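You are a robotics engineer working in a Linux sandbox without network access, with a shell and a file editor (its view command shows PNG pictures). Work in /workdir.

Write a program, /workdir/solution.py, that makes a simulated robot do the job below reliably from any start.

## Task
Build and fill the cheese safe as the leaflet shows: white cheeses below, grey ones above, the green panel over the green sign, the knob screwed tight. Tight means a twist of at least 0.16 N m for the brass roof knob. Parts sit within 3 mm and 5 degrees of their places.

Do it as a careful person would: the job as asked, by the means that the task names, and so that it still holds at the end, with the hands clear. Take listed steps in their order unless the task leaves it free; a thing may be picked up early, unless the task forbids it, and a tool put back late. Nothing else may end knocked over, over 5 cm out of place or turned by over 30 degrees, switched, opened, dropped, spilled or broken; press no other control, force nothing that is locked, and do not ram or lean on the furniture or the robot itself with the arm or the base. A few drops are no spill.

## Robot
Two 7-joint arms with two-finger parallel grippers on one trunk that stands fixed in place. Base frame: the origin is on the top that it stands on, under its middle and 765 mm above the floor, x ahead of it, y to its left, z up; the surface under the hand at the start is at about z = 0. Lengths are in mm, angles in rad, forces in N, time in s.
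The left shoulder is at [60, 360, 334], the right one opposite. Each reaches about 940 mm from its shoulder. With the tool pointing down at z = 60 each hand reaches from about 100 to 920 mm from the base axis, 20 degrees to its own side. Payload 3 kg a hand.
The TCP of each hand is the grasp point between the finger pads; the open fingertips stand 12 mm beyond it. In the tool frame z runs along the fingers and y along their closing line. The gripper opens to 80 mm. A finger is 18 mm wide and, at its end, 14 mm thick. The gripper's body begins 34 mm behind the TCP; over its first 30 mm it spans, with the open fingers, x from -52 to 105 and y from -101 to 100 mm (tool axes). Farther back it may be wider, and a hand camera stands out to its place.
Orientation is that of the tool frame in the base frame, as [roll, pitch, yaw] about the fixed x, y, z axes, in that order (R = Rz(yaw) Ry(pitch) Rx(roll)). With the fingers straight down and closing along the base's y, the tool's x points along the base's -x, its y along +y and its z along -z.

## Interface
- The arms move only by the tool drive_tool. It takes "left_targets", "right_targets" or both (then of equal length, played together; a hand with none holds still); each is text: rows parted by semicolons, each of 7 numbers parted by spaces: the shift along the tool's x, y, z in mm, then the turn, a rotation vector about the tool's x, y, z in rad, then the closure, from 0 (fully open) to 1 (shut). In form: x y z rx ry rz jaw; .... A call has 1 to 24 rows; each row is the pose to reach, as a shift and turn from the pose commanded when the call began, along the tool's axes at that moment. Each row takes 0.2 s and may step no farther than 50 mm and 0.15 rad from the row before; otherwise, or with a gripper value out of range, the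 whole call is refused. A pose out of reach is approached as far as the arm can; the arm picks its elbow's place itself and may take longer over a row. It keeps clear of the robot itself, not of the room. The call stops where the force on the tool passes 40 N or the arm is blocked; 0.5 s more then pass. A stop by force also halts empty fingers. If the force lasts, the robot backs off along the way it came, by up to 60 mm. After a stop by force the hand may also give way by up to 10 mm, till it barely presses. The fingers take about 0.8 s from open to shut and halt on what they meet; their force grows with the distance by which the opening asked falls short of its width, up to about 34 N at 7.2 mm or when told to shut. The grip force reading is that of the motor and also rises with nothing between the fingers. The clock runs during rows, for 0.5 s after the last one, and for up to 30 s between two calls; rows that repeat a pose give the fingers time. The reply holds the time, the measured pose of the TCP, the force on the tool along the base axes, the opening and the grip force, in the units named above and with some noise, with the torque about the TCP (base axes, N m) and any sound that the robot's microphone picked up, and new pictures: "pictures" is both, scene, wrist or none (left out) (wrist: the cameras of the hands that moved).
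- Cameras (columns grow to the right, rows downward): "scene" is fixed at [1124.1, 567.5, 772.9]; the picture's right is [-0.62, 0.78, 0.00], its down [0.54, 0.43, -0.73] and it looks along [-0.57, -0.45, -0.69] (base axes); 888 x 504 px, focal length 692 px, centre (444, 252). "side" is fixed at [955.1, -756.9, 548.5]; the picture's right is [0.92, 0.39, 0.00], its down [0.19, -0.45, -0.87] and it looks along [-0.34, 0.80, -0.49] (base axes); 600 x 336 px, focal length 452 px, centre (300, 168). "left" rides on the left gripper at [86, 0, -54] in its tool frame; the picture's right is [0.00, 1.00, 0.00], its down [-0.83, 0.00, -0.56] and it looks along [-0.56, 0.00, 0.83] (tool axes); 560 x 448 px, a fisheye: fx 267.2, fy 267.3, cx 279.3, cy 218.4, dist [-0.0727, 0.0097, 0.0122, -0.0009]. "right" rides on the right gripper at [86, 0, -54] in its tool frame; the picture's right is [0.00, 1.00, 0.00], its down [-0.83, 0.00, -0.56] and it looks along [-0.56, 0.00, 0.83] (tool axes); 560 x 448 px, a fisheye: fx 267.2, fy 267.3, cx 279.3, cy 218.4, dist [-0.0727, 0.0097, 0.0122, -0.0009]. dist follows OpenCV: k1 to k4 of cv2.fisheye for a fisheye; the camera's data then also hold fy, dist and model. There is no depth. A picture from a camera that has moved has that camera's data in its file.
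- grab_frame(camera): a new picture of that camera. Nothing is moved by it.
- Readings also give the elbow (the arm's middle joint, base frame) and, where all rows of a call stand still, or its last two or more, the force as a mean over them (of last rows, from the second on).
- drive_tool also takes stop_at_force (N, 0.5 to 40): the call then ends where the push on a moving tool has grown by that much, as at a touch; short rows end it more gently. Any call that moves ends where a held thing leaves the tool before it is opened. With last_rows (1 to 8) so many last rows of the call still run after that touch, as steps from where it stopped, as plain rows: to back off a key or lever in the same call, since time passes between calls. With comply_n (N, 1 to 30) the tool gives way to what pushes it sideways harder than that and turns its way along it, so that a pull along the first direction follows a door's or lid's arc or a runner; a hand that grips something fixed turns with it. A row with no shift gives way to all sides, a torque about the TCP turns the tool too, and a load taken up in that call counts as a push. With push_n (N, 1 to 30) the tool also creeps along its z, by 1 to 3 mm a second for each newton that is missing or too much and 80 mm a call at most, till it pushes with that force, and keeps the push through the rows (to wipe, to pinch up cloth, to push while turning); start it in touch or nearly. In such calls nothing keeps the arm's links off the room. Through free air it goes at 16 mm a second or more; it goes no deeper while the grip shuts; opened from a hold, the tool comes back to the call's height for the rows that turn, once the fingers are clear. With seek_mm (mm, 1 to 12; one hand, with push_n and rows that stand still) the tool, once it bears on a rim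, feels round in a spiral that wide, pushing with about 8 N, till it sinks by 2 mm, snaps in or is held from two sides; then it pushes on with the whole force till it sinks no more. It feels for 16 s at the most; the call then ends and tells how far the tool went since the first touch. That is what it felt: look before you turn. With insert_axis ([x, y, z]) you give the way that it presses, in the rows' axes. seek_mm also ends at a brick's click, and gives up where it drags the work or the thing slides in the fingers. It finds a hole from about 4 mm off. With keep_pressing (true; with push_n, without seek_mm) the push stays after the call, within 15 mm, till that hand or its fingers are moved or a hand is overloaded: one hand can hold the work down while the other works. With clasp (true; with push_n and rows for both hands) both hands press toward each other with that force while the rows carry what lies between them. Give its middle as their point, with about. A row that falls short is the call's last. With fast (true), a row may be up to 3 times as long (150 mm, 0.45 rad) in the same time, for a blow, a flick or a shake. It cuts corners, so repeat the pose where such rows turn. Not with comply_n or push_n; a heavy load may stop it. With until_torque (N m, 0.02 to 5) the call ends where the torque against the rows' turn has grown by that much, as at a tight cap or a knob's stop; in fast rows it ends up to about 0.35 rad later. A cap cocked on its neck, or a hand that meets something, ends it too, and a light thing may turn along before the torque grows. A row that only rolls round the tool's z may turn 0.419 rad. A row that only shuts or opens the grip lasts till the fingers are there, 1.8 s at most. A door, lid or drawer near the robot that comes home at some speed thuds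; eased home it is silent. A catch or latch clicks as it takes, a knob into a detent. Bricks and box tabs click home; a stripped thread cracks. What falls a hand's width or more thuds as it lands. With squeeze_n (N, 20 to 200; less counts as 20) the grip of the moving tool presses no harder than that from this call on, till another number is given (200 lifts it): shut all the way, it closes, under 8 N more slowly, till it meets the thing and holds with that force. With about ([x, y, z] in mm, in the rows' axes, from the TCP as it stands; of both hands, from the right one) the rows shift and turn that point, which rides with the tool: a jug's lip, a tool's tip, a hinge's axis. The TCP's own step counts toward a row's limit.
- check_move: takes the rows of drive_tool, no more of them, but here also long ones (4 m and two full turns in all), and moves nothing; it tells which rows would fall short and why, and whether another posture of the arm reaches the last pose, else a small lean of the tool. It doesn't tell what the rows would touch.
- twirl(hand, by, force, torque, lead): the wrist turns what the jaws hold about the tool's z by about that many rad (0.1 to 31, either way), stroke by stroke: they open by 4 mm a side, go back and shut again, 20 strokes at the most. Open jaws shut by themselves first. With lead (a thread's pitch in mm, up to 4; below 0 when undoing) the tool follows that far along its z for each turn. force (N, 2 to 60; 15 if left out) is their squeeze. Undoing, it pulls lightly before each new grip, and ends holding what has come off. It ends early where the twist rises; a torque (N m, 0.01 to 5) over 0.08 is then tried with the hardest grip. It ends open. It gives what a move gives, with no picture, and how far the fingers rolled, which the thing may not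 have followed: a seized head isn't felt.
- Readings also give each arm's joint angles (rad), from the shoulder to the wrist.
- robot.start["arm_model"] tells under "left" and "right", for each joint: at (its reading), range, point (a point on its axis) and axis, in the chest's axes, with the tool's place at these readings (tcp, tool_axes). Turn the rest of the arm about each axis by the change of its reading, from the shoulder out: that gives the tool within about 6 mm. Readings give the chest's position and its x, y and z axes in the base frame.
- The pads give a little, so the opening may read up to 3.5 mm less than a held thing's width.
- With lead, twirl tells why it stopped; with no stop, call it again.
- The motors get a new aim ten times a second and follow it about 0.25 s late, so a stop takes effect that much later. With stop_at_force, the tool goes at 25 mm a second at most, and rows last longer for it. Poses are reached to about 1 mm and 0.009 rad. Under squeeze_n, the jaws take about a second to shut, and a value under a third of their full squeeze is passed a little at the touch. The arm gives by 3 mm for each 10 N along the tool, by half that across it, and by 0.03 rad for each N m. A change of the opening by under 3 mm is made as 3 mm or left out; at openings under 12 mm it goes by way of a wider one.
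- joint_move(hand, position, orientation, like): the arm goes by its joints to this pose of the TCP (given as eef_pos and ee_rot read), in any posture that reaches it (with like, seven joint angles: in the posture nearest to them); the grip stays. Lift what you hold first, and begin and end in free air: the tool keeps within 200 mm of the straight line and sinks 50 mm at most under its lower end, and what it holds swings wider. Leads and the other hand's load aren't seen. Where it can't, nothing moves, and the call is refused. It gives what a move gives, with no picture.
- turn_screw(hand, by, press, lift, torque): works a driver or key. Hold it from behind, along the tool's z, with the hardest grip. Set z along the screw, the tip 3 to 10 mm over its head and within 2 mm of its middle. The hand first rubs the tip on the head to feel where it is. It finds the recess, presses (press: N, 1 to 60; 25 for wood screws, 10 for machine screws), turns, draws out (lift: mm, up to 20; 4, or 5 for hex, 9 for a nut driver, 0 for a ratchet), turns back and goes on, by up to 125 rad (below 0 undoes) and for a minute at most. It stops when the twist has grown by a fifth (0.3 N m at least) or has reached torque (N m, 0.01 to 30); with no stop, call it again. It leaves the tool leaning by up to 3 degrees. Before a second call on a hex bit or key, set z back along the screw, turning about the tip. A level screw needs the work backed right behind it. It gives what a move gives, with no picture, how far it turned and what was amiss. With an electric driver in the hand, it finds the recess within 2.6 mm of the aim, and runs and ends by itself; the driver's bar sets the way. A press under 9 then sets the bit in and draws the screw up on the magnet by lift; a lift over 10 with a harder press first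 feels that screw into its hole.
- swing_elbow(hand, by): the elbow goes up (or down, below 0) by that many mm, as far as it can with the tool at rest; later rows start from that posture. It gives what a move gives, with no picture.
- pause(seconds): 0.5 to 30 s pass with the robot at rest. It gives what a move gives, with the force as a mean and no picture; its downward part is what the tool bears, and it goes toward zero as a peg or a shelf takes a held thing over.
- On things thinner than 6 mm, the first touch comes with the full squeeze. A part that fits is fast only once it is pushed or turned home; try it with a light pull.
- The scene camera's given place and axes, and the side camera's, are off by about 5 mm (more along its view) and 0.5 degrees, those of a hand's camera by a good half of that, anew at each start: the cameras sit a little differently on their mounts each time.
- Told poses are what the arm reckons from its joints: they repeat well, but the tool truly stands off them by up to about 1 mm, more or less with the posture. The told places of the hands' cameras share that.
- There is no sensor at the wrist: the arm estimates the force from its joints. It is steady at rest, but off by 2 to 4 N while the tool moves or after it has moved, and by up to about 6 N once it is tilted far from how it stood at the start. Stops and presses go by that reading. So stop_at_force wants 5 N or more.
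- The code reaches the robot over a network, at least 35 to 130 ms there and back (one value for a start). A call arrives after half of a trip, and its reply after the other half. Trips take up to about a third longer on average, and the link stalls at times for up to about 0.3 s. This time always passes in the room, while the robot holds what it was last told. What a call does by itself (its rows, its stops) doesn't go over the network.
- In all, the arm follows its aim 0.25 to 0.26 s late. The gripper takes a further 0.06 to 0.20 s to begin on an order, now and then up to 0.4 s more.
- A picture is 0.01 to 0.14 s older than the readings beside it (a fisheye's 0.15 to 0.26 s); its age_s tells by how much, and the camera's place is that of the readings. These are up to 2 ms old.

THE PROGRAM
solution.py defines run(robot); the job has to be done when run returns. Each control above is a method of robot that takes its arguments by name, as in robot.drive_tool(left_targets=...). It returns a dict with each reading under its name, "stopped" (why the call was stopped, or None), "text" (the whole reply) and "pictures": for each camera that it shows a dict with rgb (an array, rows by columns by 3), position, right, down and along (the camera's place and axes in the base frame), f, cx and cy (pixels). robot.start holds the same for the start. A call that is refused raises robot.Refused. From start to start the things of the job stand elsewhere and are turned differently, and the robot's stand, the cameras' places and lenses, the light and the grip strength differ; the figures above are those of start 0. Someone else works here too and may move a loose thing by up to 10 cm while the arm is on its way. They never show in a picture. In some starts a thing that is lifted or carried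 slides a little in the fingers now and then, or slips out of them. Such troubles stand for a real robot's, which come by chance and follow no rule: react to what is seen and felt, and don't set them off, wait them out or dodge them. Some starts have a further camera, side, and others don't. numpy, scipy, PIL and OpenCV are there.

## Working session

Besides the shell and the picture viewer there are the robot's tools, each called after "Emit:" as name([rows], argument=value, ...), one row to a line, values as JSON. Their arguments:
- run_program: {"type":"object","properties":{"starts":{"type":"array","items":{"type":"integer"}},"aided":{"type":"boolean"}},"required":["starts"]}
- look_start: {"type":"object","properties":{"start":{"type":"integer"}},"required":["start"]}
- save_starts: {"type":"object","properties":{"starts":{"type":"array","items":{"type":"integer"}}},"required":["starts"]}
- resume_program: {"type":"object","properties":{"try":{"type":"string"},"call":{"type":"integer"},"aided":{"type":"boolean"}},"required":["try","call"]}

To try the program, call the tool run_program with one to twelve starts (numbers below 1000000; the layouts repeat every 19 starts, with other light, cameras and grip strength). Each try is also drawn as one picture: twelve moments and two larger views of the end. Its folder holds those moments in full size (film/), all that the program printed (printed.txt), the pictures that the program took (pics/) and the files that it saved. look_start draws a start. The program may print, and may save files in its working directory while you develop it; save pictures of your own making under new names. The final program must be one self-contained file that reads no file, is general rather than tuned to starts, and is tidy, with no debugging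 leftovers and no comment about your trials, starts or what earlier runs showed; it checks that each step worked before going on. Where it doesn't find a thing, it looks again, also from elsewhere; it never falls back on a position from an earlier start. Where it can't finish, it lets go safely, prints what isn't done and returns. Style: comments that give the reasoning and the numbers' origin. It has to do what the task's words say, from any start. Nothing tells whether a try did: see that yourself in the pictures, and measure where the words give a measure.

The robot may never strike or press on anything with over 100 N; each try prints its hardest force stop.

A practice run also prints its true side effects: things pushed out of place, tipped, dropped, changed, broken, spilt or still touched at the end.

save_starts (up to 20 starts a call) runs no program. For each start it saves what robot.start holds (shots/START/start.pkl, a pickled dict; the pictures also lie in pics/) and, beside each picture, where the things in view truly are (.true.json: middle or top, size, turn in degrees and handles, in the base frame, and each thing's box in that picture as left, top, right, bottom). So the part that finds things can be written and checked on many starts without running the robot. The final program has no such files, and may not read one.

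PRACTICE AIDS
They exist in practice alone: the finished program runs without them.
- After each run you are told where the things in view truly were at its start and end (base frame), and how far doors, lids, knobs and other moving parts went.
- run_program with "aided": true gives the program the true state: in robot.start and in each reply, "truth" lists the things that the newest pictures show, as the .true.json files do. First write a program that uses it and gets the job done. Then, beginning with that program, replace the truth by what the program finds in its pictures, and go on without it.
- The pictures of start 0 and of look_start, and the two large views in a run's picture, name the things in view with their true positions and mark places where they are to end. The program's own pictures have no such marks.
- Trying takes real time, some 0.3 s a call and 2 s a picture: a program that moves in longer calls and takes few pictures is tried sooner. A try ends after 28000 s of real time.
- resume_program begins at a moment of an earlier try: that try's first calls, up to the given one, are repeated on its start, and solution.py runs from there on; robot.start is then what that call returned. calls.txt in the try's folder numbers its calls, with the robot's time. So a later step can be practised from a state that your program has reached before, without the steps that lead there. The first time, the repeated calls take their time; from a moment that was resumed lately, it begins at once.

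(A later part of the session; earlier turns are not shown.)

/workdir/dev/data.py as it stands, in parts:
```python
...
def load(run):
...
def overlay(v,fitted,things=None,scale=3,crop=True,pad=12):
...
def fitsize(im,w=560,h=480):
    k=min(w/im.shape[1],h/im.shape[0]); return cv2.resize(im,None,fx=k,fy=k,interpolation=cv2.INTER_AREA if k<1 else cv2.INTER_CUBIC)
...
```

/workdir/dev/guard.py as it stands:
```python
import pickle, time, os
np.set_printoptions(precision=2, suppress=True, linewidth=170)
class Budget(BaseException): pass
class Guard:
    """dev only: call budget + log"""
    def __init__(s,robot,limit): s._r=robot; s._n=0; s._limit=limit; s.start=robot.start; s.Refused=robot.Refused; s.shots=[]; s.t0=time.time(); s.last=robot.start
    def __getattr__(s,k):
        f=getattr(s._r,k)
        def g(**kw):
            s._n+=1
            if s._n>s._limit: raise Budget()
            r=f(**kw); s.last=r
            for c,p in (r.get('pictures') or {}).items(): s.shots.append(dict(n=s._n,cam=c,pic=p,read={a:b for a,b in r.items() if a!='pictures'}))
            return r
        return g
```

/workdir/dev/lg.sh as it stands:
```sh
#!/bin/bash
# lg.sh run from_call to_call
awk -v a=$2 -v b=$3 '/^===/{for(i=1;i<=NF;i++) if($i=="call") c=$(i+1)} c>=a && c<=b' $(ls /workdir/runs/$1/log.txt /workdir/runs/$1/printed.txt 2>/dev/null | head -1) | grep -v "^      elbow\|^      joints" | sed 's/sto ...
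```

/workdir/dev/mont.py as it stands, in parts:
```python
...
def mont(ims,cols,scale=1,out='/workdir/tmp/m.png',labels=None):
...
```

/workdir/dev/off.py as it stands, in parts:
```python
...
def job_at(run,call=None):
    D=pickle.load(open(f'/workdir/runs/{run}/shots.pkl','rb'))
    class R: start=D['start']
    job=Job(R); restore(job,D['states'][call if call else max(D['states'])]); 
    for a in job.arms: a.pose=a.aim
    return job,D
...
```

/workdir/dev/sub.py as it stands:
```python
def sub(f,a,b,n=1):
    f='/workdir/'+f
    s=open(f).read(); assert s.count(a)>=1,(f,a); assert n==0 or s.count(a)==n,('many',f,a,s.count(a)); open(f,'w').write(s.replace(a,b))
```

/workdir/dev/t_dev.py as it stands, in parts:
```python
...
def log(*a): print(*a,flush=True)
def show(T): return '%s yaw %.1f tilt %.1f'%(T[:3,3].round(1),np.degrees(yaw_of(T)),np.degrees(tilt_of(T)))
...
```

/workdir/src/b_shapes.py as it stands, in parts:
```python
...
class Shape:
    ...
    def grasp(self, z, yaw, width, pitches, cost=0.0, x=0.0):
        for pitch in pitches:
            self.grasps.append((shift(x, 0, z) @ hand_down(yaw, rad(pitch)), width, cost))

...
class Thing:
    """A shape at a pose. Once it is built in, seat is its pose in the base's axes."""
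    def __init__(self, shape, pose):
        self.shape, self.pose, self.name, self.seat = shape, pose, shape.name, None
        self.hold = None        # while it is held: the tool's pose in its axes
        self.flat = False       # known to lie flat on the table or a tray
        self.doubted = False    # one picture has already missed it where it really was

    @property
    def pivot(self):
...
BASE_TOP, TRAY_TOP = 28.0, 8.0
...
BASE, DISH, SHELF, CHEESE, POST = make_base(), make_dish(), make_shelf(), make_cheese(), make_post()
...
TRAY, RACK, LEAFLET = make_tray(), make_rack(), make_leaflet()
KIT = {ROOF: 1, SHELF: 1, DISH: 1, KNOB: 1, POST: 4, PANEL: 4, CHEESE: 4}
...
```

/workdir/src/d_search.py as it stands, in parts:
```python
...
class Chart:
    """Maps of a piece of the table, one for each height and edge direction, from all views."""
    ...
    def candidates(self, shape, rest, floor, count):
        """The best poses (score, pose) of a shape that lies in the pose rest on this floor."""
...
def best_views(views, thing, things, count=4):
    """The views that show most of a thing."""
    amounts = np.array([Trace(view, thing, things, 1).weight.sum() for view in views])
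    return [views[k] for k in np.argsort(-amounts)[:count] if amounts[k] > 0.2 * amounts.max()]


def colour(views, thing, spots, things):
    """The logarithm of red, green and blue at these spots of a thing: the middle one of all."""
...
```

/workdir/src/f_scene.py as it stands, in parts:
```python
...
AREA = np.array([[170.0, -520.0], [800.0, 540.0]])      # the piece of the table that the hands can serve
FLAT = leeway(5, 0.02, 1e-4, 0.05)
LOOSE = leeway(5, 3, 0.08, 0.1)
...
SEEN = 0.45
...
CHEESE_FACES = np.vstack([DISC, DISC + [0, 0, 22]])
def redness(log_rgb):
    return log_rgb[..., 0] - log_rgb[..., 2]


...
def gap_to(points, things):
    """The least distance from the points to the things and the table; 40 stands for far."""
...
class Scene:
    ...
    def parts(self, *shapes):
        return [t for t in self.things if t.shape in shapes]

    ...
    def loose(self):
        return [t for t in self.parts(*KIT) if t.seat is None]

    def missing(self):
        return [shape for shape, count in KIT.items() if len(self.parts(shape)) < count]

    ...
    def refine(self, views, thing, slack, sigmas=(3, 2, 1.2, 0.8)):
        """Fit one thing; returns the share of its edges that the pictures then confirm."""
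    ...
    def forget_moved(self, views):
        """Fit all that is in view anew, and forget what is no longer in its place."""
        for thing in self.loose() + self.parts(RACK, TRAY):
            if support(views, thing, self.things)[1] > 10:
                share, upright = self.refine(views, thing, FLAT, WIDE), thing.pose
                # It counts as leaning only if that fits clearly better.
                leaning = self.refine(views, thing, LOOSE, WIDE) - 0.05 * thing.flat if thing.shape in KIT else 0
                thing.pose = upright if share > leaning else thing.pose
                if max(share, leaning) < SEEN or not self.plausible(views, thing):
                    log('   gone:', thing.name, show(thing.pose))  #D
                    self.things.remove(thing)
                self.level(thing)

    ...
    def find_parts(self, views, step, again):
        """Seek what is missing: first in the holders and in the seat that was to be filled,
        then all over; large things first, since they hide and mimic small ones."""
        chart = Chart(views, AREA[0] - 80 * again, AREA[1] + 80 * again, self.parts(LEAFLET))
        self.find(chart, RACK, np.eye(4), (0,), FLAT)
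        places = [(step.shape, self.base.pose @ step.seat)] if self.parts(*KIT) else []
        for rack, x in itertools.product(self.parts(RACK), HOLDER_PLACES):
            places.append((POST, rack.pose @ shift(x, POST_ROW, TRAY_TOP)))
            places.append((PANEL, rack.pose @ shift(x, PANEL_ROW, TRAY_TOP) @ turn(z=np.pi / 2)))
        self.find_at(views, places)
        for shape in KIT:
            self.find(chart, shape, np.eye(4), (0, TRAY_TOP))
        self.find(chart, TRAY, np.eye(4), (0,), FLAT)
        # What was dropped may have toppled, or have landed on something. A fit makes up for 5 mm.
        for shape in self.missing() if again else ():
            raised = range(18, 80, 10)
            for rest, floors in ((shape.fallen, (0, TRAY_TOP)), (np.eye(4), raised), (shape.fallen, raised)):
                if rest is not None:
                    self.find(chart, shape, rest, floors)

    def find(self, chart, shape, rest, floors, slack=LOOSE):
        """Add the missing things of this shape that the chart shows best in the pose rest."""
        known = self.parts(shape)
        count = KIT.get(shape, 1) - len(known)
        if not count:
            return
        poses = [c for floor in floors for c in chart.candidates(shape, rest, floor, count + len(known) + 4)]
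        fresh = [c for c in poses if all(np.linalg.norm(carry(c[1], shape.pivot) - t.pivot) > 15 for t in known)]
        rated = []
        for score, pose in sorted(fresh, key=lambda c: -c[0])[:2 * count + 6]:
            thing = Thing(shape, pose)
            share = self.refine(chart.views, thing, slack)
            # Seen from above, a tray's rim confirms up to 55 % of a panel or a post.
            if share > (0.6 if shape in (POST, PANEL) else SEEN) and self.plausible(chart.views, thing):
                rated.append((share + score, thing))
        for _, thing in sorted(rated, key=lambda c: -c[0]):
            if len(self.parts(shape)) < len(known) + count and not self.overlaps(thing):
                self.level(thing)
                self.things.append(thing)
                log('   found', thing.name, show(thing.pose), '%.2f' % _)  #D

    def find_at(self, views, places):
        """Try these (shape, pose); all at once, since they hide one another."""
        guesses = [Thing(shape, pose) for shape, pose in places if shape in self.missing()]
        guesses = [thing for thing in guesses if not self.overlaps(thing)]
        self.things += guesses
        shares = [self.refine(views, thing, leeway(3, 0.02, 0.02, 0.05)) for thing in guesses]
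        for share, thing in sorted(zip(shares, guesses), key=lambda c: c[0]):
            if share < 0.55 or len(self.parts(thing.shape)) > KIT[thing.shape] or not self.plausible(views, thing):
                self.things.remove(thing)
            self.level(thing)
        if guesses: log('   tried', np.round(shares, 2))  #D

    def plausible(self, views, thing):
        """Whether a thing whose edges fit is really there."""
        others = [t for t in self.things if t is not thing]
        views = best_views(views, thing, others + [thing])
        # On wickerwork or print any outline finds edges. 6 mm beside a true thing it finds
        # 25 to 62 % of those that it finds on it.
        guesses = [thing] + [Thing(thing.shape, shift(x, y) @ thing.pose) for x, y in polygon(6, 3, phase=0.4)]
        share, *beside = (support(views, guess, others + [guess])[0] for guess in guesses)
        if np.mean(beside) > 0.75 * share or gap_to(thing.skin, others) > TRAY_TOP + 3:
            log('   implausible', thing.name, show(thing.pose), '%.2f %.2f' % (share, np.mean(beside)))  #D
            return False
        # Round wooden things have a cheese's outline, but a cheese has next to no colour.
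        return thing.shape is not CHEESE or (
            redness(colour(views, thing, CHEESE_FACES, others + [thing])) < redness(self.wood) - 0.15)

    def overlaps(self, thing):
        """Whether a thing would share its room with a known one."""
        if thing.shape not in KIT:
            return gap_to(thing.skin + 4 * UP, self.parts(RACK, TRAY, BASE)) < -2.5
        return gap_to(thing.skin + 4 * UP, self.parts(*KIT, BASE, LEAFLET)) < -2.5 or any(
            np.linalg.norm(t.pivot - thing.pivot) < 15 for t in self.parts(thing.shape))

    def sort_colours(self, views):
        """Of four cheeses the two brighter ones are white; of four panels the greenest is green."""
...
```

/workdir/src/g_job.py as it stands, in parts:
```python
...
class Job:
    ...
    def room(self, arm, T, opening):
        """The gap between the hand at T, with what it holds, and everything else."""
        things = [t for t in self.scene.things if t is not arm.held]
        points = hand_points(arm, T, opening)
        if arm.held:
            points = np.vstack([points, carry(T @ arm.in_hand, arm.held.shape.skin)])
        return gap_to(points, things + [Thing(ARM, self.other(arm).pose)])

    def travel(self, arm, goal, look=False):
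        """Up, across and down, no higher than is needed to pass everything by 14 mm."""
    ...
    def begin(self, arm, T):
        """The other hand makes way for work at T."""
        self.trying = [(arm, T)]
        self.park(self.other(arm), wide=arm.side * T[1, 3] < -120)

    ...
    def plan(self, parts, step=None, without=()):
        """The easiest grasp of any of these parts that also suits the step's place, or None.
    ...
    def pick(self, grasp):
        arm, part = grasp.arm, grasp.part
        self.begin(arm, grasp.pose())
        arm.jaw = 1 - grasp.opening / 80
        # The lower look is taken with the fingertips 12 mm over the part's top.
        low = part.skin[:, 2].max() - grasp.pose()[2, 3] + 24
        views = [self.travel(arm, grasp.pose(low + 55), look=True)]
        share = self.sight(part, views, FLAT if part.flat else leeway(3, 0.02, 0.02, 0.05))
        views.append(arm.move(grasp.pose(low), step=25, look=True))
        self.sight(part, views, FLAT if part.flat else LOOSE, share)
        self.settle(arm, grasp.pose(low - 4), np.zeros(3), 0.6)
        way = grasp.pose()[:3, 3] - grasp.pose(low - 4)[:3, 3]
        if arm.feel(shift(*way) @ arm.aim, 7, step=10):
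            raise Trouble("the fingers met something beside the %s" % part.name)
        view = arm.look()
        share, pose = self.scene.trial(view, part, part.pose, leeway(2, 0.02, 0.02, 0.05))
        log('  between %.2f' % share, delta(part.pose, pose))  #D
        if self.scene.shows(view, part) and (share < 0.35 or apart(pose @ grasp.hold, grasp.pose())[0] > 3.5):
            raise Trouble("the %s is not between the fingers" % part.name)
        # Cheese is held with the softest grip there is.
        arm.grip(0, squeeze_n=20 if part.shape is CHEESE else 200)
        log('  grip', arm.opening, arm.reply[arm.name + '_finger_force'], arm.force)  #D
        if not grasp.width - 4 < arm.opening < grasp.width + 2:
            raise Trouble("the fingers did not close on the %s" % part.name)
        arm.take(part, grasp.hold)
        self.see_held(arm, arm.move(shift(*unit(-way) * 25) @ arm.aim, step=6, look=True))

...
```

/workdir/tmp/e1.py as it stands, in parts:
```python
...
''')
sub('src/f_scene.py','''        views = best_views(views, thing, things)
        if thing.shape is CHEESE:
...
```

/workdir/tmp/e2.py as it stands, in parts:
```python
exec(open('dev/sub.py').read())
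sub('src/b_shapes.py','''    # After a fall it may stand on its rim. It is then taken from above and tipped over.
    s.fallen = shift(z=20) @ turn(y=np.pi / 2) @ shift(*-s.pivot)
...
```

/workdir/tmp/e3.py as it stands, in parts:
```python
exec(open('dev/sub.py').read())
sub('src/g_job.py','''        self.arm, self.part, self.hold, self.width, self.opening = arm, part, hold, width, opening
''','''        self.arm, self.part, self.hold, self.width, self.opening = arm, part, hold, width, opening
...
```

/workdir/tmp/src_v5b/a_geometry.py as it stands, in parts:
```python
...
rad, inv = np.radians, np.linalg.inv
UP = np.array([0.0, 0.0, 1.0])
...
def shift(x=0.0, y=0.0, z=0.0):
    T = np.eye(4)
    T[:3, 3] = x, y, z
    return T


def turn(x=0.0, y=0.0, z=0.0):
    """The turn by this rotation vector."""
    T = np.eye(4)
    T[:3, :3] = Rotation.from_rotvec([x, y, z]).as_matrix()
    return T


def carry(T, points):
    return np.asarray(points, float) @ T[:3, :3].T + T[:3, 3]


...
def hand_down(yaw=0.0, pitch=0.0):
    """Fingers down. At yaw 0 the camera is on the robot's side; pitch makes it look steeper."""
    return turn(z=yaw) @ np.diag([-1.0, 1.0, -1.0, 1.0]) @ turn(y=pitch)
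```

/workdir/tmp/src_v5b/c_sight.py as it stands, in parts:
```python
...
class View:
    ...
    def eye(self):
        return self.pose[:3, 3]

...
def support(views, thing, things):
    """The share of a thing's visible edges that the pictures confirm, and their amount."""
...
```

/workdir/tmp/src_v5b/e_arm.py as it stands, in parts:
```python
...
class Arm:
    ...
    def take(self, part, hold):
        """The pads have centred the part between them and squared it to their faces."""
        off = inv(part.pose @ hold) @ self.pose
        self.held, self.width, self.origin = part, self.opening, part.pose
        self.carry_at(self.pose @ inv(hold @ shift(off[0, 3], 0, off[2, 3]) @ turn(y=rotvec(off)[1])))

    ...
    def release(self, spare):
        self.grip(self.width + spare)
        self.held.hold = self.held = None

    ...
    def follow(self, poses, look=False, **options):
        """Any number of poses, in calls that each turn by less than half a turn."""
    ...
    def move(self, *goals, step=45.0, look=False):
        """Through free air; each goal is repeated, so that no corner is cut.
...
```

Emit:
resume_program(try="035_start66", call=170)

```text
start 66: the program ran to its end; ended at 471 s after 44 calls; force stops 0; side effects: none; picture: runs/037_start66/film.png
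truly, at the start (base frame, mm): cheese safe base middle [517.0, -12.0, 14.0], turned 87.0 degrees; goat cheese dish middle [624.0, -198.0, 26.0], turned 89.0 degrees; cheese safe shelf middle [603.0, -337.0, 48.0], turned 89.0 degrees; white goat cheese middle [612.0, 241.0, 19.0], turned 82.0 degrees; white goat cheese middle [474.0, 248.0, 19.0], turned 89.0 degrees; ash goat cheese middle [554.0, 246.0, 19.0], turned 89.0 degrees; ash goat cheese middle [353.0, 207.0, 17.0], turned 153.0 degrees; grooved corner post middle [635.0, 304.0, 66.0], turned 89.0 degrees; grooved corner post middle [555.0, 306.0, 66.0], turned 89.0 degrees; grooved corner post middle [475.0, 308.0, 66.0], turned 89.0 degrees; grooved corner post middle [395.0, 310.0, 66.0], turned 89.0 degrees; plain gauze panel middle [397.0, 413.0, 55.0], turned 89.0 degrees; plain gauze panel middle [477.0, 412.0, 55.0], turned 89.0 degrees; plain gauze panel middle [637.0, 408.0, 55.0], turned 89.0 degrees; green gauze panel middle [557.0, 410.0, 55.0], turned 89.0 degrees; cheese safe roof middle [337.0, -330.0, 33.0], turned -156.0 degrees
truly, at the end (base frame, mm): cheese safe base middle [517.0, -12.0, 14.0], turned 87.0 degrees; goat cheese dish middle [517.0, -12.0, 41.0], turned 87.0 degrees; cheese safe shelf middle [517.0, -11.0, 63.0], turned 87.0 degrees; white goat cheese middle [515.0, -42.0, 42.0], turned 35.0 degrees; white goat cheese middle [518.0, 19.0, 42.0], turned -4.0 degrees; ash goat cheese middle [518.0, 19.0, 85.0], turned 130.0 degrees; ash goat cheese middle [516.0, -42.0, 85.0], turned 178.0 degrees; grooved corner post middle [635.0, 305.0, 66.0], turned 89.0 degrees; grooved corner post middle [555.0, 306.0, 66.0], turned 89.0 degrees; grooved corner post middle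 [475.0, 308.0, 66.0], turned 89.0 degrees; grooved corner post middle [395.0, 310.0, 66.0], turned 89.0 degrees; plain gauze panel middle [397.0, 414.0, 55.0], turned 89.0 degrees; plain gauze panel middle [477.0, 412.0, 55.0], turned 89.0 degrees; plain gauze panel middle [637.0, 408.0, 55.0], turned 89.0 degrees; green gauze panel middle [557.0, 410.0, 55.0], turned 89.0 degrees; cheese safe roof middle [337.0, -330.0, 33.0], turned -156.0 degrees
done 6/16 real 106 calls 214 ['the left arm did not arrive (something holds it back)@172', 'the left arm did not arrive (something holds it back)@174', 'the left arm did not arrive (something holds it back)@175', 'the left arm did not arrive (something holds it back)@176', 'the left arm did not arrive (something holds it back)@177', 'the left arm did not arrive (something holds it back)@178']
```

```bash
cd /workdir && bash dev/lg.sh 037_start66 151 400 | grep -v "implaus\|spot" | head -70
```

```text
=== advance grey cheese call 170 t 375 real 0
plan grey cheese None left [525.4 119.4 20.] yaw 171.6 tilt 90.0 hand .] yaw -98.4 tilt 0.0 open 38 cost 45.7
grey cheese: the left arm did not arrive (something holds it back); looking again.
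=== take_stock call 172 t 384 real 10
grey cheese: the left arm did not arrive (something holds it back); looking again.
=== take_stock call 174 t 390 real 15
grey cheese: the left arm did not arrive (something holds it back); looking again.
=== take_stock call 175 t 391 real 16
grey cheese: the left arm did not arrive (something holds it back); looking again.
=== take_stock call 176 t 392 real 17
grey cheese: the left arm did not arrive (something holds it back); looking again.
=== take_stock call 177 t 394 real 18
grey cheese: the left arm did not arrive (something holds it back); looking again.
=== take_stock call 178 t 394 real 19
 gone: grey cheese [524.1 125.9 20.] yaw 172.8 tilt 90.0
 tried [0.4]
 found cheese [620.6 160.8 0.] yaw -0.0 tilt 0.0 1.25
=== advance grey cheese call 196 t 422 real 54
 unflip from [480. 399.8 380.4] yaw 121.8 tilt 179.8 [2.3 0.5 -2.5 2.4 0.3 1.2 -0.4]
 unflip to [480. 400.4 379.6] yaw 179.9 tilt 179.8 [-0.1 -0.4 0. 2.4 0. 1.2 -0.1] None 437.6
plan grey cheese for seat left [620.6 160.8 0.] yaw -0.0 tilt 0.0 hand .5] yaw -60.0 tilt 0.0 open 56 cost 2.0
 look 0.72 [-0. -0. 0.] [-0. 0. 0.]
 look 0.70 [0.2 -0.2 0.] [-0. -0. 0.]
 between 0.70 [0.4 -0.2 0.] [-0.9 -0.1 0.]
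 grip 38.6 17.9 [-1.4 -0.2 0.5]
 held 0.85 [-0.5 0.7 -0.] [-0. -0. 0.] 
 held 0.74 [0.3 -0.1 0.] [0. 0. -0.] 
 safe 0.66 [-0.5 0.6 0.3] [-0.1 0.2 -0.1]
 settled [-0.1 -0.5 6.6] [-0.2 -0.2 0.]
 down: h -0.5 [-1.9 0.2 0.5]
 safe 0.64 [0.2 -0.1 0.] [-0. -0. 0.1]
 check 0.77 free 0.79 [-0.3 1.1 0.5] [-0.7 0.1 0.]
done 6/16 real 106 calls 214 ['the left arm did not arrive (something holds it back)@172', 'the left arm did not arrive (something holds it back)@174', 'the left arm did 
```

```bash
cd /workdir && cat >> dev/t_dev.py <<'E'
def drop(job,k,pivot,pitch=None,yaw=0.0,kinds=None,arm=None,roll=0.0):
    """dev: take the part of step k, carry its pivot to this place (hand at this yaw and pitch), open"""
    step=job.steps[k]; parts=[t for t in job.scene.loose() if t.name==step.name]; sh=step.shape; kept=sh.grasps; arms=job.arms
    if kinds: sh.grasps=[kept[i] for i in kinds]
    if arm: job.arms=[getattr(job,arm)]
    g=job.plan(parts); sh.grasps=kept; job.arms=arms; job.pick(g); a=g.arm
    T=hand_down(yaw,rad(pitch))@turn(x=rad(roll)) if pitch is not None else a.aim
    T=shift(*(np.array(pivot,float)-carry(T@a.in_hand,sh.pivot)))@T
    job.begin(a,T); job.travel(a,shift(z=25)@T); a.move(T,step=8); part=a.held; log('DROP',show(part.pose))
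    a.release(20); a.follow([a.aim]*4); job.scene.things.remove(part); job.unsure=True; job.trying=[]
E
for r in runs/034_start*; do echo $r $(tail -1 $r/log.txt | cut -c1-80) $(grep -c SLID $r/log.txt); done; grep "===" runs/034_start88/log.txt | head -18 | cut -c1-50| tr '\n' ';'; python - <<'E'
exec(open('/workdir/dev/off.py').read())
job,D=job_at('034_start88',sorted(pickle.load(open('/workdir/runs/034_start88/shots.pkl','rb'))['states'])[1])
for t in job.scene.things: print(t.name,show(t.pose))
E
```

```text
runs/034_start54 done 16/16 real 1624 calls 352 [] 1
runs/034_start57 done 16/16 real 1603 calls 358 [] 2
runs/034_start58 done 16/16 real 1569 calls 348 [] 0
runs/034_start59 done 16/16 real 1816 calls 392 [] 0
runs/034_start60 done 16/16 real 1682 calls 364 [] 0
runs/034_start62 done 16/16 real 1726 calls 386 ['the grey cheese slipped out of the fingers@138' 2
runs/034_start66 done 5/16 real 1040 calls 326 ['the white cheese slipped out of the fingers@73', 1
runs/034_start70 done 16/16 real 1661 calls 367 [] 2
runs/034_start74 done 16/16 real 1843 calls 405 ['the shelf is not where it was@101', 'the shelf 1
runs/034_start80 done 16/16 real 1627 calls 354 [] 0
runs/034_start83 done 16/16 real 1728 calls 368 [] 5
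runs/034_start88 done 16/16 real 1696 calls 363 [] 0
=== take_stock call 0 t 0 real 0;=== advance dish call 32 t 61 real 139;=== advance white cheese call 48 t 113 real 211;=== advance white cheese call 64 t 151 real 271;=== advance shelf call 81 t 189 real 332;=== advance grey cheese call 102 t 232 real 399;=== advance grey cheese call 118 t 269 real 457;=== advance grey cheese call 134 t 315 real 540;=== advance post call 151 t 360 real 605;=== advance post call 169 t 399 real 676;=== advance post call 191 t 445 real 759;=== advance post call 212 t 489 real 845;=== advance plain panel call 233 t 534 real 925;=== advance plain panel call 252 t 576 real 984;=== advance plain panel call 275 t 628 real 1058;=== advance green panel call 295 t 673 real 1123;=== advance roof call 319 t 726 real 1201;=== advance knob call 337 t 768 real 1263;base [505.6  34.6  -0. ] yaw 75.1 tilt 0.0
leaflet [364.6  62.2   0. ] yaw -0.4 tilt 0.0
rack [566.5 347.    0. ] yaw -1.3 tilt 0.0
post [445.4 309.5   8. ] yaw -0.5 tilt 0.0
plain panel [447.6 413.6   8. ] yaw 88.6 tilt 0.0
post [525.2 307.3   8. ] yaw -3.8 tilt 0.0
plain panel [527.8 411.6   8. ] yaw 88.6 tilt 0.0
post [604.9 305.7   8. ] yaw -1.1 tilt 0.0
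green panel [607.6 409.7   8. ] yaw 88.5 tilt 0.0
post [685.2 304.1   8. ] yaw -2.6 tilt 0.0
plain panel [687.6 408.3   8. ] yaw 88.5 tilt 0.0
roof [ 412.  -318.6    7.5] yaw 52.9 tilt 2.9
shelf [ 653.3 -337.1    8. ] yaw 88.7 tilt 0.0
dish [ 685.1 -213.7    8. ] yaw 173.1 tilt 0.0
knob [ 584.8 -164.2    8. ] yaw 21.8 tilt 0.0
white cheese [524.  247.8   8. ] yaw 0.0 tilt 0.0
white cheese [684.1 244.2   8. ] yaw 0.0 tilt 0.0
grey cheese [604.  245.9   8. ] yaw 0.0 tilt 0.0
grey cheese [490.5 418.    8. ] yaw -0.0 tilt 0.0
tray [ 552.7 -262.9    0. ] yaw 178.7 tilt 0.0
```

```bash
cd /workdir && python dev/build.py guard.py t_dev.py && cat > tmp/cfg.json <<'E'
{"steps":5,"resume":["034_start88",102],"budget":260,"echo":0,"pre":"drop(job,4,(665,60,30),pitch=-35,yaw=-1.3,kinds=[6],arm='left')"}
E
```

```text
1981 lines
```

Emit:
resume_program(try="034_start88", call=102)

```text
start 88: the program crashed; ended at 260 s after 13 calls; force stops 0; side effects: garde cheese is still touched; garde shelf is still touched; garde cheese does not stay where it was left; picture: runs/038_start88/film.png
truly, at the start (base frame, mm): cheese safe base middle [506.0, 34.0, 14.0], turned 75.0 degrees; goat cheese dish middle [685.0, -214.0, 26.0], turned 173.0 degrees; cheese safe shelf middle [653.0, -337.0, 48.0], turned 89.0 degrees; white goat cheese middle [684.0, 245.0, 19.0], turned 89.0 degrees; white goat cheese middle [524.0, 248.0, 19.0], turned 89.0 degrees; ash goat cheese middle [604.0, 246.0, 19.0], turned 89.0 degrees; ash goat cheese middle [490.0, 418.0, 19.0], turned 87.0 degrees; grooved corner post middle [685.0, 304.0, 66.0], turned 89.0 degrees; grooved corner post middle [605.0, 306.0, 66.0], turned 89.0 degrees; grooved corner post middle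 [525.0, 308.0, 66.0], turned 89.0 degrees; grooved corner post middle [445.0, 310.0, 66.0], turned 89.0 degrees; plain gauze panel middle [447.0, 413.0, 55.0], turned 89.0 degrees; plain gauze panel middle [527.0, 412.0, 55.0], turned 89.0 degrees; plain gauze panel middle [687.0, 408.0, 55.0], turned 89.0 degrees; green gauze panel middle [607.0, 410.0, 55.0], turned 89.0 degrees; cheese safe roof middle [411.0, -320.0, 34.0], turned 143.0 degrees
truly, at the end (base frame, mm): cheese safe base middle [506.0, 34.0, 14.0], turned 75.0 degrees; goat cheese dish middle [505.0, 34.0, 41.0], turned -105.0 degrees; cheese safe shelf middle [508.0, 42.0, 71.0], turned 75.0 degrees; white goat cheese middle [498.0, 5.0, 42.0], turned 44.0 degrees; white goat cheese middle [513.0, 63.0, 42.0], turned -106.0 degrees; ash goat cheese middle [666.0, 65.0, 42.0], turned 117.0 degrees; ash goat cheese middle [490.0, 418.0, 19.0], turned 87.0 degrees; grooved corner post middle [685.0, 304.0, 66.0], turned 89.0 degrees; grooved corner post middle [605.0, 306.0, 66.0], turned 89.0 degrees; grooved corner post middle [525.0, 308.0, 66.0], turned 89.0 degrees; grooved corner post middle [445.0, 310.0, 66.0], turned 89.0 degrees; plain gauze panel middle [447.0, 413.0, 55.0], turned 89.0 degrees; plain gauze panel middle [527.0, 412.0, 55.0], turned 89.0 degrees; plain gauze panel middle [687.0, 408.0, 55.0], turned 89.0 degrees; green gauze panel middle [607.0, 410.0, 55.0], turned 89.0 degrees; cheese safe roof middle [411.0, -320.0, 34.0], turned 143.0 degrees
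done 4/16 real 33 calls 115 []

Traceback (most recent call last):
  File "solution.py", line 1936, in run
    try: last=run2(robot)
              ~~~~^^^^^^^
  File "solution.py", line 1963, in run2
    if cfg.get('pre'): exec(cfg['pre'],{**globals(),**locals()})
                       ~~~~^^^^^^^^^^^^^^^^^^^^^^^^^^^^^^^^^^^^^
  File "<string>", line 1, in <module>
  File "solution.py", line 1979, in drop
    job.begin(a,T); job.travel(a,shift(z=25)@T); a.move(T,step=8); part=a.held; log('DROP',show(part.pose))
                                                 ~~~~~~^^^^^^^^^^
  File "solution.py", line 928, in move
    raise Trouble("the %s arm did not arrive (%s)" % (self.name, stopped or "something holds it back"))
<run_path>.Trouble: the left arm did not arrive (something holds it back)
```

```bash
cd /workdir && grep DROP runs/038*/log.txt; bash dev/lg.sh 038_start88 103 400 | grep -v "implaus\|spot" | head -70
```

```text
(no output)
```

```bash
cd /workdir && python - <<'E'
exec(open('dev/sub.py').read())
sub('dev/t_dev.py',"    job.begin(a,T); job.travel(a,shift(z=25)@T)","    log('DROP room',job.room(a,T,a.opening+20)); job.begin(a,T); job.travel(a,shift(z=25)@T)")
E
python dev/build.py guard.py t_dev.py && cat > tmp/cfg.json <<'E'
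{"steps":5,"resume":["034_start88",102],"budget":260,"echo":0,"pre":"drop(job,4,(700,100,30),pitch=-35,yaw=-1.6,kinds=[6],arm='left')"}
E
```

```text
1981 lines
```

Emit:
resume_program(try="034_start88", call=102)

```text
start 88: the program ran to its end; ended at 588 s after 158 calls; force stops 0; side effects: none; picture: runs/039_start88/film.png
truly, at the start (base frame, mm): cheese safe base middle [506.0, 34.0, 14.0], turned 75.0 degrees; goat cheese dish middle [685.0, -214.0, 26.0], turned 173.0 degrees; cheese safe shelf middle [653.0, -337.0, 48.0], turned 89.0 degrees; white goat cheese middle [684.0, 245.0, 19.0], turned 89.0 degrees; white goat cheese middle [524.0, 248.0, 19.0], turned 89.0 degrees; ash goat cheese middle [604.0, 246.0, 19.0], turned 89.0 degrees; ash goat cheese middle [490.0, 418.0, 19.0], turned 87.0 degrees; grooved corner post middle [685.0, 304.0, 66.0], turned 89.0 degrees; grooved corner post middle [605.0, 306.0, 66.0], turned 89.0 degrees; grooved corner post middle [525.0, 308.0, 66.0], turned 89.0 degrees; grooved corner post middle [445.0, 310.0, 66.0], turned 89.0 degrees; plain gauze panel middle [447.0, 413.0, 55.0], turned 89.0 degrees; plain gauze panel middle [527.0, 412.0, 55.0], turned 89.0 degrees; plain gauze panel middle [687.0, 408.0, 55.0], turned 89.0 degrees; green gauze panel middle [607.0, 410.0, 55.0], turned 89.0 degrees; cheese safe roof middle [411.0, -320.0, 34.0], turned 143.0 degrees
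truly, at the end (base frame, mm): cheese safe base middle [506.0, 34.0, 14.0], turned 75.0 degrees; goat cheese dish middle [505.0, 34.0, 41.0], turned -105.0 degrees; cheese safe shelf middle [505.0, 35.0, 63.0], turned 75.0 degrees; white goat cheese middle [498.0, 5.0, 42.0], turned 44.0 degrees; white goat cheese middle [513.0, 63.0, 42.0], turned -106.0 degrees; ash goat cheese middle [690.0, 102.0, 20.0], turned -5.0 degrees; ash goat cheese middle [490.0, 418.0, 19.0], turned 87.0 degrees; grooved corner post middle [685.0, 304.0, 66.0], turned 89.0 degrees; grooved corner post middle [605.0, 306.0, 66.0], turned 89.0 degrees; grooved corner post middle [525.0, 308.0, 66.0], turned 89.0 degrees; grooved corner post middle [445.0, 310.0, 66.0], turned 89.0 degrees; plain gauze panel middle [447.0, 413.0, 55.0], turned 89.0 degrees; plain gauze panel middle [527.0, 412.0, 55.0], turned 89.0 degrees; plain gauze panel middle [687.0, 408.0, 55.0], turned 89.0 degrees; green gauze panel middle [607.0, 410.0, 55.0], turned 89.0 degrees; cheese safe roof middle [411.0, -320.0, 34.0], turned 143.0 degrees
done 4/16 real 383 calls 261 ['the grey cheese is not where it was@135', 'the grey cheese is not where it was@155', 'the grey cheese is not where it was@177', 'the grey cheese is not where it was@195', 'the grey cheese is not where it was@216', 'the grey cheese is not where it was@236', 'the grey cheese is not where it was@255']
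```

```bash
cd /workdir && grep DROP runs/039*/log.txt; bash dev/lg.sh 039_start88 103 400 | grep -v "implaus\|spot" | head -70
```

```text
DROP room -1.9774872941964956
DROP [700.2  88.8  28.3] yaw -1.6 tilt 79.9
=== take_stock call 117 t 262 real 36
 tried [0.48]
 found cheese [689.7 102.4 8.] yaw -0.0 tilt 0.0 0.89
=== advance grey cheese call 132 t 292 real 71
plan grey cheese for seat left [689.7 102.4 8.] yaw -0.0 tilt 0.0 hand .5] yaw -60.0 tilt 0.0 open 56 cost 1.9
 look 0.38 [0.2 -1.1 -0.] [0. -0. 0.]
grey cheese: the grey cheese is not where it was; looking again.
=== take_stock call 135 t 307 real 84
=== advance grey cheese call 152 t 336 real 116
plan grey cheese for seat left [690.5 104. 8.] yaw 0.0 tilt 0.0 hand .5] yaw -30.0 tilt 0.0 open 56 cost 2.1
 look 0.34 [0.4 -2.1 -0.] [-0. 0. -0.]
grey cheese: the grey cheese is not where it was; looking again.
=== take_stock call 155 t 348 real 127
=== advance grey cheese call 172 t 378 real 162
plan grey cheese for seat left [689.9 102.1 8.] yaw 0.0 tilt 0.0 hand .5] yaw -90.0 tilt 0.0 open 56 cost 2.2
 look 0.53 [-0.3 1. 0.] [0. 0. -0.]
 look 0.37 [-0.2 -0.4 -0.] [-0. 0. 0.]
grey cheese: the grey cheese is not where it was; looking again.
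=== take_stock call 177 t 396 real 180
=== advance grey cheese call 192 t 425 real 215
plan grey cheese for seat left [690.1 102.7 8.] yaw 0.0 tilt 0.0 hand 27.5] yaw 0.0 tilt 0.0 open 56 cost 2.3
 look 0.24 [1. -0.2 -0.] [0. 0. 0.]
grey cheese: the grey cheese is not where it was; looking again.
=== take_stock call 195 t 438 real 228
=== advance grey cheese call 212 t 467 real 263
plan grey cheese for seat left [690.8 104.2 8.] yaw 0.0 tilt 0.0 hand 5] yaw -120.0 tilt 0.0 open 56 cost 2.4
 look 0.40 [-1.3 -1.2 -0.] [0. 0. 0.]
grey cheese: the grey cheese is not where it was; looking again.
=== take_stock call 216 t 483 real 276
=== advance grey cheese call 233 t 516 real 313
plan grey cheese for seat left [690.1 101.7 8.] yaw 0.0 tilt 0.0 hand 7.5] yaw 30.0 tilt 0.0 open 56 cost 2.5
 look 0.29 [0.9 0.8 0.] [0. 0. 0.]
grey cheese: the grey cheese is not where it was; looking again.
=== take_stock call 236 t 529 real 323
=== advance grey cheese call 251 t 558 real 357
plan grey cheese for seat left [690. 102. 8.] yaw 0.0 tilt 0.0 hand 5] yaw -150.0 tilt 0.0 open 56 cost 2.6
 look 0.33 [-0.7 0.4 -0.] [-0. -0. -0.]
grey cheese: the grey cheese is not where it was; looking again.
=== take_stock call 255 t 577 real 373
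BUDGET call 261
done 4/16 real 383 calls 261 ['the grey cheese is not where it was@135', 'the grey cheese is not where it was@155', 'the grey cheese is not where it was@177', 'the grey c
```

```bash
cd /workdir && cat > tmp/e4.py <<'E'
exec(open('dev/sub.py').read())
sub('src/b_shapes.py','''        self.doubted = False    # one picture has already missed it where it really was
''','''        self.doubted = False    # one picture has already missed it where it really was
        self.suspect = False    # a try to take it has failed, so it may lie otherwise than thought
''')
sub('src/f_scene.py','''                if max(share, leaning) < SEEN or not self.plausible(views, thing):
''','''                if thing.suspect or max(share, leaning) < SEEN or not self.plausible(views, thing):
''')
sub('src/f_scene.py','''        self.find(chart, RACK, np.eye(4), (0,), FLAT)
''','''        self.find(chart, RACK, (0,), FLAT)
''')
sub('src/f_scene.py','''        for shape in KIT:
            self.find(chart, shape, np.eye(4), (0, TRAY_TOP))
        self.find(chart, TRAY, np.eye(4), (0,), FLAT)
        # What was dropped may have toppled, or have landed on something. A fit makes up for 5 mm.
        for shape in self.missing() if again else ():
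            raised = range(18, 80, 10)
            for rest, floors in ((shape.fallen, (0, TRAY_TOP)), (np.eye(4), raised), (shape.fallen, raised)):
                if rest is not None:
                    self.find(chart, shape, rest, floors)

    def find(self, chart, shape, rest, floors, slack=LOOSE):
        """Add the missing things of this shape that the chart shows best in the pose rest."""
        known = self.parts(shape)
        count = KIT.get(shape, 1) - len(known)
        if not count:
            return
        poses = [c for floor in floors for c in chart.candidates(shape, rest, floor, count + len(known) + 4)]
        fresh = [c for c in poses if all(np.linalg.norm(carry(c[1], shape.pivot) - t.pivot) > 15 for t in known)]
        rated = []
        for score, pose in sorted(fresh, key=lambda c: -c[0])[:2 * count + 6]:
''','''        # What was dropped may have toppled, or have landed on something. A fit makes up for 5 mm.
        floors = (0, TRAY_TOP, *range(18, 80, 10)) if again else (0, TRAY_TOP)
        for shape in KIT:
            self.find(chart, shape, floors, LOOSE, toppled=again)
        self.find(chart, TRAY, (0,), FLAT)

    def find(self, chart, shape, floors, slack, toppled=False):
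        """Add the missing things of this shape that the chart shows best; they may be fewer."""
        known = self.parts(shape)
        count, poses, rated = KIT.get(shape, 1) - len(known), [], []
        if not count:
            return
        for rest in [np.eye(4)] + [shape.fallen] * (toppled and shape.fallen is not None):
            found = [c for floor in floors for c in chart.candidates(shape, rest, floor, count + len(known) + 4)]
            fresh = [c for c in found if all(np.linalg.norm(carry(c[1], shape.pivot) - t.pivot) > 15 for t in known)]
            poses += sorted(fresh, key=lambda c: -c[0])[:2 * count + 4 + len(floors)]
        for score, pose in poses:
''')
sub('src/g_job.py','''        self.begin(arm, grasp.pose())
        arm.jaw = 1 - grasp.opening / 80
''','''        self.begin(arm, grasp.pose())
        arm.jaw, part.suspect = 1 - grasp.opening / 80, True
''')
sub('src/g_job.py','''        arm.take(part, grasp.hold)
''','''        part.suspect = False
        arm.take(part, grasp.hold)
''')
E
python tmp/e4.py && cat > tmp/b4.py <<'E'
exec(open('dev/off.py').read())
for run,c0,spans in (('034_start66',151,((151,170),(174,190))),('039_start88',117,((117,132),(135,152),(155,172),(177,192)))):
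  V,_,D=load(run)
  for lo,hi in spans:
    job,_=job_at(run,c0); sc=job.scene
    for a in job.arms:
        if a.held: sc.things.remove(a.held); a.held=None
    vs=[v for v in V if lo<v.n<=hi]; t=time.time()
    sc.forget_moved(vs); sc.find_parts(vs,job.steps[5],True); sc.sort_colours(vs); print('%.1f s'%(time.time()-t),sc.missing())
E
python tmp/b4.py | grep -v implaus
```

```text
   tried [0.4]
   found cheese [525.5 119.6  20. ] yaw 172.2 tilt 90.0 1.23
12.6 s []
   tried [0.43]
   found cheese [504.  122.2  20. ] yaw -7.5 tilt 90.0 1.23
14.4 s []
   tried [0.36]
   found cheese [689.   91.5  20. ] yaw 85.8 tilt 90.0 1.20
12.3 s []
   tried [0.4]
12.6 s [<__main__.Shape object at 0x7fb9d65448a0>]
   tried [0.44]
   found cheese [689.   91.3  20. ] yaw 85.8 tilt 90.0 1.20
13.6 s []
   tried [0.36]
   found cheese [689.   91.4  20. ] yaw 86.0 tilt 90.0 1.17
11.9 s []
```

```bash
cd /workdir && cat > tmp/b6.py <<'E'
exec(open('dev/off.py').read())
V,_,D=load('039_start88'); job,_=job_at('039_start88',117); sc=job.scene
vs=[v for v in V if 135<v.n<=152]
ch=Chart(vs,AREA[0]-80,AREA[1]+80,sc.parts(LEAFLET))
for f in (0,8):
  print([(round(float(s),2),carry(p,CHEESE.pivot).round()) for s,p in ch.candidates(CHEESE,CHEESE.fallen,f,10)])
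t=Thing(CHEESE,shift(690,102.4)@turn(z=rad(85.8))@CHEESE.fallen)
print(sc.refine(vs,t,LOOSE),sc.plausible(vs,t),show(t.pose)); print(redness(sc.wood),[redness(colour([v],t,CHEESE_FACES,sc.things+[t])) for v in vs])
mont([fitsize(overlay(v,[t],sc.things,4,True,30),300,300) for v in vs if support([v],t,sc.things)[1]>1],4)
E
python tmp/b6.py
```

```text
[(0.4, array([554., -52.,  20.])), (0.39, array([422., -14.,  20.])), (0.39, array([206., 286.,  20.])), (0.38, array([590.,  88.,  20.])), (0.36, array([456., 122.,  20.])), (0.34, array([200., 256.,  20.])), (0.33, array([202., 266.,  20.])), (0.33, array([ 842., -522.,   20.])), (0.32, array([238., 286.,  20.])), (0.32, array([746., 508.,  20.]))]
[(0.36, array([208., 288.,  28.])), (0.34, array([420., -24.,  28.])), (0.34, array([204., 256.,  28.])), (0.33, array([240., 288.,  28.])), (0.33, array([266., 556.,  28.])), (0.32, array([ 834., -516.,   28.])), (0.32, array([206., 268.,  28.])), (0.31, array([352., -98.,  28.])), (0.31, array([226., 340.,  28.])), (0.31, array([164., 334.,  28.]))]
0.8395134301188713 True [688.9  90.9  20. ] yaw 85.7 tilt 89.6
0.6555748 [np.float32(0.021899223), np.float32(0.032592773), np.float32(0.028642654), np.float32(-0.012226105), np.float32(0.30916023), np.float32(0.25981283), np.float32(0.32309723)]
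```

View /workdir/tmp/m.png

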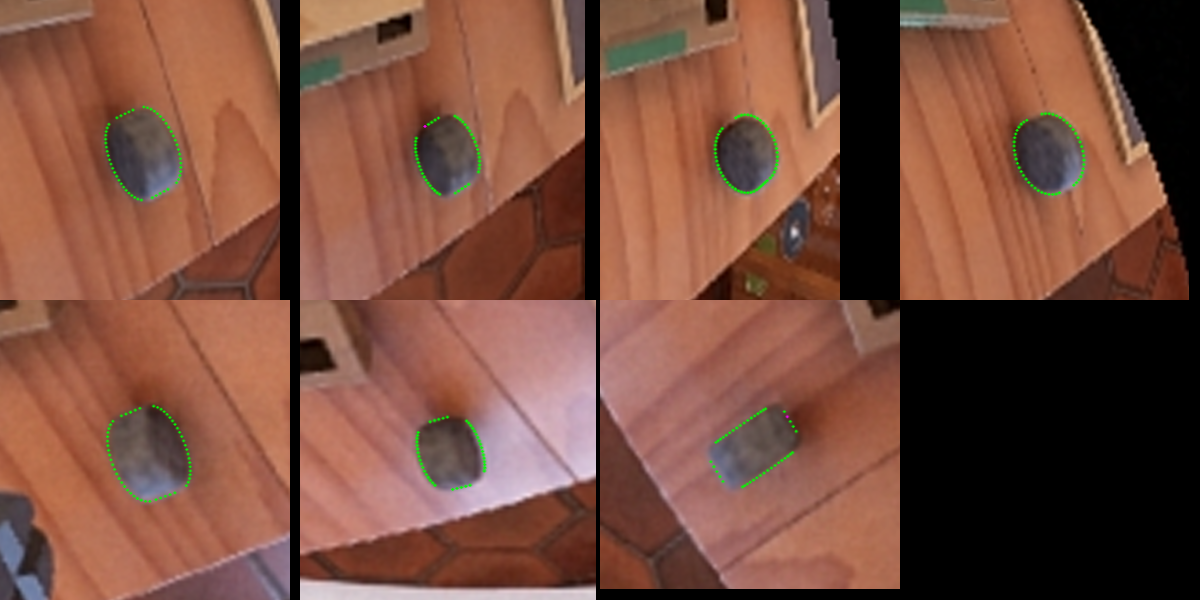

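```bash
cd /workdir && cat > tmp/e5.py <<'E'
exec(open('dev/sub.py').read())
sub('src/f_scene.py','''            found = [c for floor in floors for c in chart.candidates(shape, rest, floor, count + len(known) + 4)]
            fresh = [c for c in found if all(np.linalg.norm(carry(c[1], shape.pivot) - t.pivot) > 15 for t in known)]
            poses += sorted(fresh, key=lambda c: -c[0])[:2 * count + 4 + len(floors)]
''','''            found = sorted((c for floor in floors for c in chart.candidates(shape, rest, floor, 30)), key=lambda c: -c[0])
            poses += itertools.islice((c for c in found if self.has_room(Thing(shape, c[1]))), 2 * count + 4 + len(floors))
''')
sub('src/f_scene.py','''        known = self.parts(shape)
        count, poses, rated = KIT.get(shape, 1) - len(known), [], []
''','''        wanted, poses, rated = KIT.get(shape, 1), [], []
        count = wanted - len(self.parts(shape))
''')
sub('src/f_scene.py','''len(self.parts(shape)) < len(known) + count and not self.overlaps(thing):''','''len(self.parts(shape)) < wanted and self.has_room(thing):''')
sub('src/f_scene.py','''if not self.overlaps(thing)]''','''if self.has_room(thing)]''')
sub('src/f_scene.py',''' or gap_to(thing.skin, others) > TRAY_TOP + 3:''',''':''')
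sub('src/f_scene.py','''    def overlaps(self, thing):
        """Whether a thing would share its room with a known one."""
        if thing.shape not in KIT:
            return gap_to(thing.skin + 4 * UP, self.parts(RACK, TRAY, BASE)) < -2.5
        return gap_to(thing.skin + 4 * UP, self.parts(*KIT, BASE, LEAFLET)) < -2.5 or any(
            np.linalg.norm(t.pivot - thing.pivot) < 15 for t in self.parts(thing.shape))
''','''    def has_room(self, thing):
        """Whether a thing would neither float nor share its room with a known one."""
        others = self.parts(*KIT, BASE, LEAFLET) if thing.shape in KIT else self.parts(RACK, TRAY, BASE)
        twin = any(np.linalg.norm(t.pivot - thing.pivot) < 15 for t in self.parts(thing.shape))
        return not twin and gap_to(thing.skin + 4 * UP, others) > -2.5 and gap_to(thing.skin, self.things) < TRAY_TOP + 3
''')
E
python tmp/e5.py && python tmp/b4.py | grep -v implaus; grep -n overlaps src/*.py dev/*.py
```

```text
   tried [0.4]
   found cheese [525.5 119.6  20. ] yaw 172.2 tilt 90.0 1.23
12.7 s []
   tried [0.43]
   found cheese [504.  122.2  20. ] yaw -7.5 tilt 90.0 1.23
13.6 s []
   tried [0.36]
   found cheese [689.   91.5  20. ] yaw 85.8 tilt 90.0 1.20
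12.3 s []
   tried [0.4]
   found cheese [189.3 255.   20. ] yaw 1.8 tilt 90.0 0.89
12.2 s []
   tried [0.44]
   found cheese [689.   91.3  20. ] yaw 85.8 tilt 90.0 1.20
14.1 s []
   tried [0.36]
   found cheese [689.   91.4  20. ] yaw 86.0 tilt 90.0 1.17
12.3 s []
```

```bash
cd /workdir && cat > tmp/b6.py <<'E'
exec(open('dev/off.py').read())
V,_,D=load('039_start88'); job,_=job_at('039_start88',117); sc=job.scene
for lo,hi in ((117,132),(135,152),(155,172)):
  vs=[v for v in V if lo<v.n<=hi]
  ch=Chart(vs,AREA[0]-80,AREA[1]+80,sc.parts(LEAFLET))
  C=[c for c in ch.candidates(CHEESE,CHEESE.fallen,0,200) if sc.has_room(Thing(CHEESE,c[1]))]
  print([(k,round(float(s),2),carry(p,CHEESE.pivot).round()) for k,(s,p) in enumerate(C) if k<4 or np.linalg.norm(carry(p,CHEESE.pivot)[:2]-[690,102])<15])
vs=[v for v in V if 135<v.n<=152]
t=Thing(CHEESE,shift(200.3,255)@turn(z=rad(1.8))@CHEESE.fallen)
mont([fitsize(overlay(v,[t],sc.things,4,True,40),300,300) for v in vs if support([v],t,sc.things)[1]>1],4)
E
python tmp/b6.py
```

```text
[(0, 0.38, array([690., 102.,  20.])), (1, 0.36, array([ 730., -378.,   20.])), (2, 0.35, array([ 858., -292.,   20.])), (3, 0.34, array([ 740., -240.,   20.]))]
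[(0, 0.39, array([206., 286.,  20.])), (1, 0.34, array([200., 256.,  20.])), (2, 0.33, array([202., 266.,  20.])), (3, 0.33, array([ 842., -522.,   20.])), (6, 0.32, array([690., 102.,  20.]))]
[(0, 0.37, array([690., 102.,  20.])), (1, 0.37, array([272., 606.,  20.])), (2, 0.33, array([270., 584.,  20.])), (3, 0.32, array([ 726., -384.,   20.]))]
```

View /workdir/tmp/m.png

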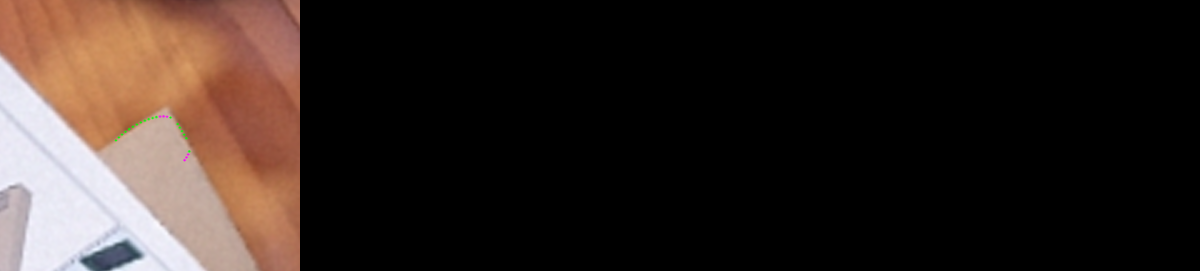

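```bash
cd /workdir && cat > tmp/b7.py <<'E'
exec(open('dev/off.py').read())
import collections
R=collections.defaultdict(list)
for run in sorted(glob.glob('runs/03[24]_start*')):
    run=os.path.basename(run)
    V,_,D=load(run); calls=sorted(D['states']); job,_=job_at(run,calls[1]); sc=job.scene
    vs=[v for v in V if v.n<=calls[1]]
    for t in sc.loose():
        b=best_views(vs,t,sc.things); s,a=support(b,t,sc.things)
        R[t.shape.name].append((s,a,sc.plausible(vs,t) if t.shape is not CHEESE or sc.wood is not None else 1))
for k,v in R.items():
    v=np.array(v,float); print(k,len(v),'share',np.percentile(v[:,0],[0,5,50]),'amount',np.percentile(v[:,1],[0,5,50]),'plausible',v[:,2].mean())
V,_,D=load('039_start88'); job,_=job_at('039_start88',117); sc=job.scene; vs=[v for v in V if 135<v.n<=152]
t=Thing(CHEESE,shift(200.3,255)@turn(z=rad(1.8))@CHEESE.fallen); print(support(best_views(vs,t,sc.things),t,sc.things))
E
python tmp/b7.py
```

```text
post 88 share [0.64 0.65 0.72] amount [282.73 321.91 405.37] plausible 1.0
panel 88 share [0.51 0.59 0.68] amount [310.26 386.26 437.2 ] plausible 1.0
roof 22 share [0.68 0.7  0.77] amount [761.24 793.95 898.7 ] plausible 1.0
shelf 22 share [0.63 0.65 0.69] amount [689.68 755.35 812.86] plausible 1.0
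dish 22 share [0.6  0.63 0.7 ] amount [400.79 401.55 462.48] plausible 1.0
knob 22 share [0.61 0.61 0.69] amount [ 87.76  89.8  142.93] plausible 1.0
cheese 88 share [0.56 0.62 0.78] amount [ 38.43  69.62 125.37] plausible 1.0
(np.float64(0.5497286197720403), np.float64(11.710789554813294))
```

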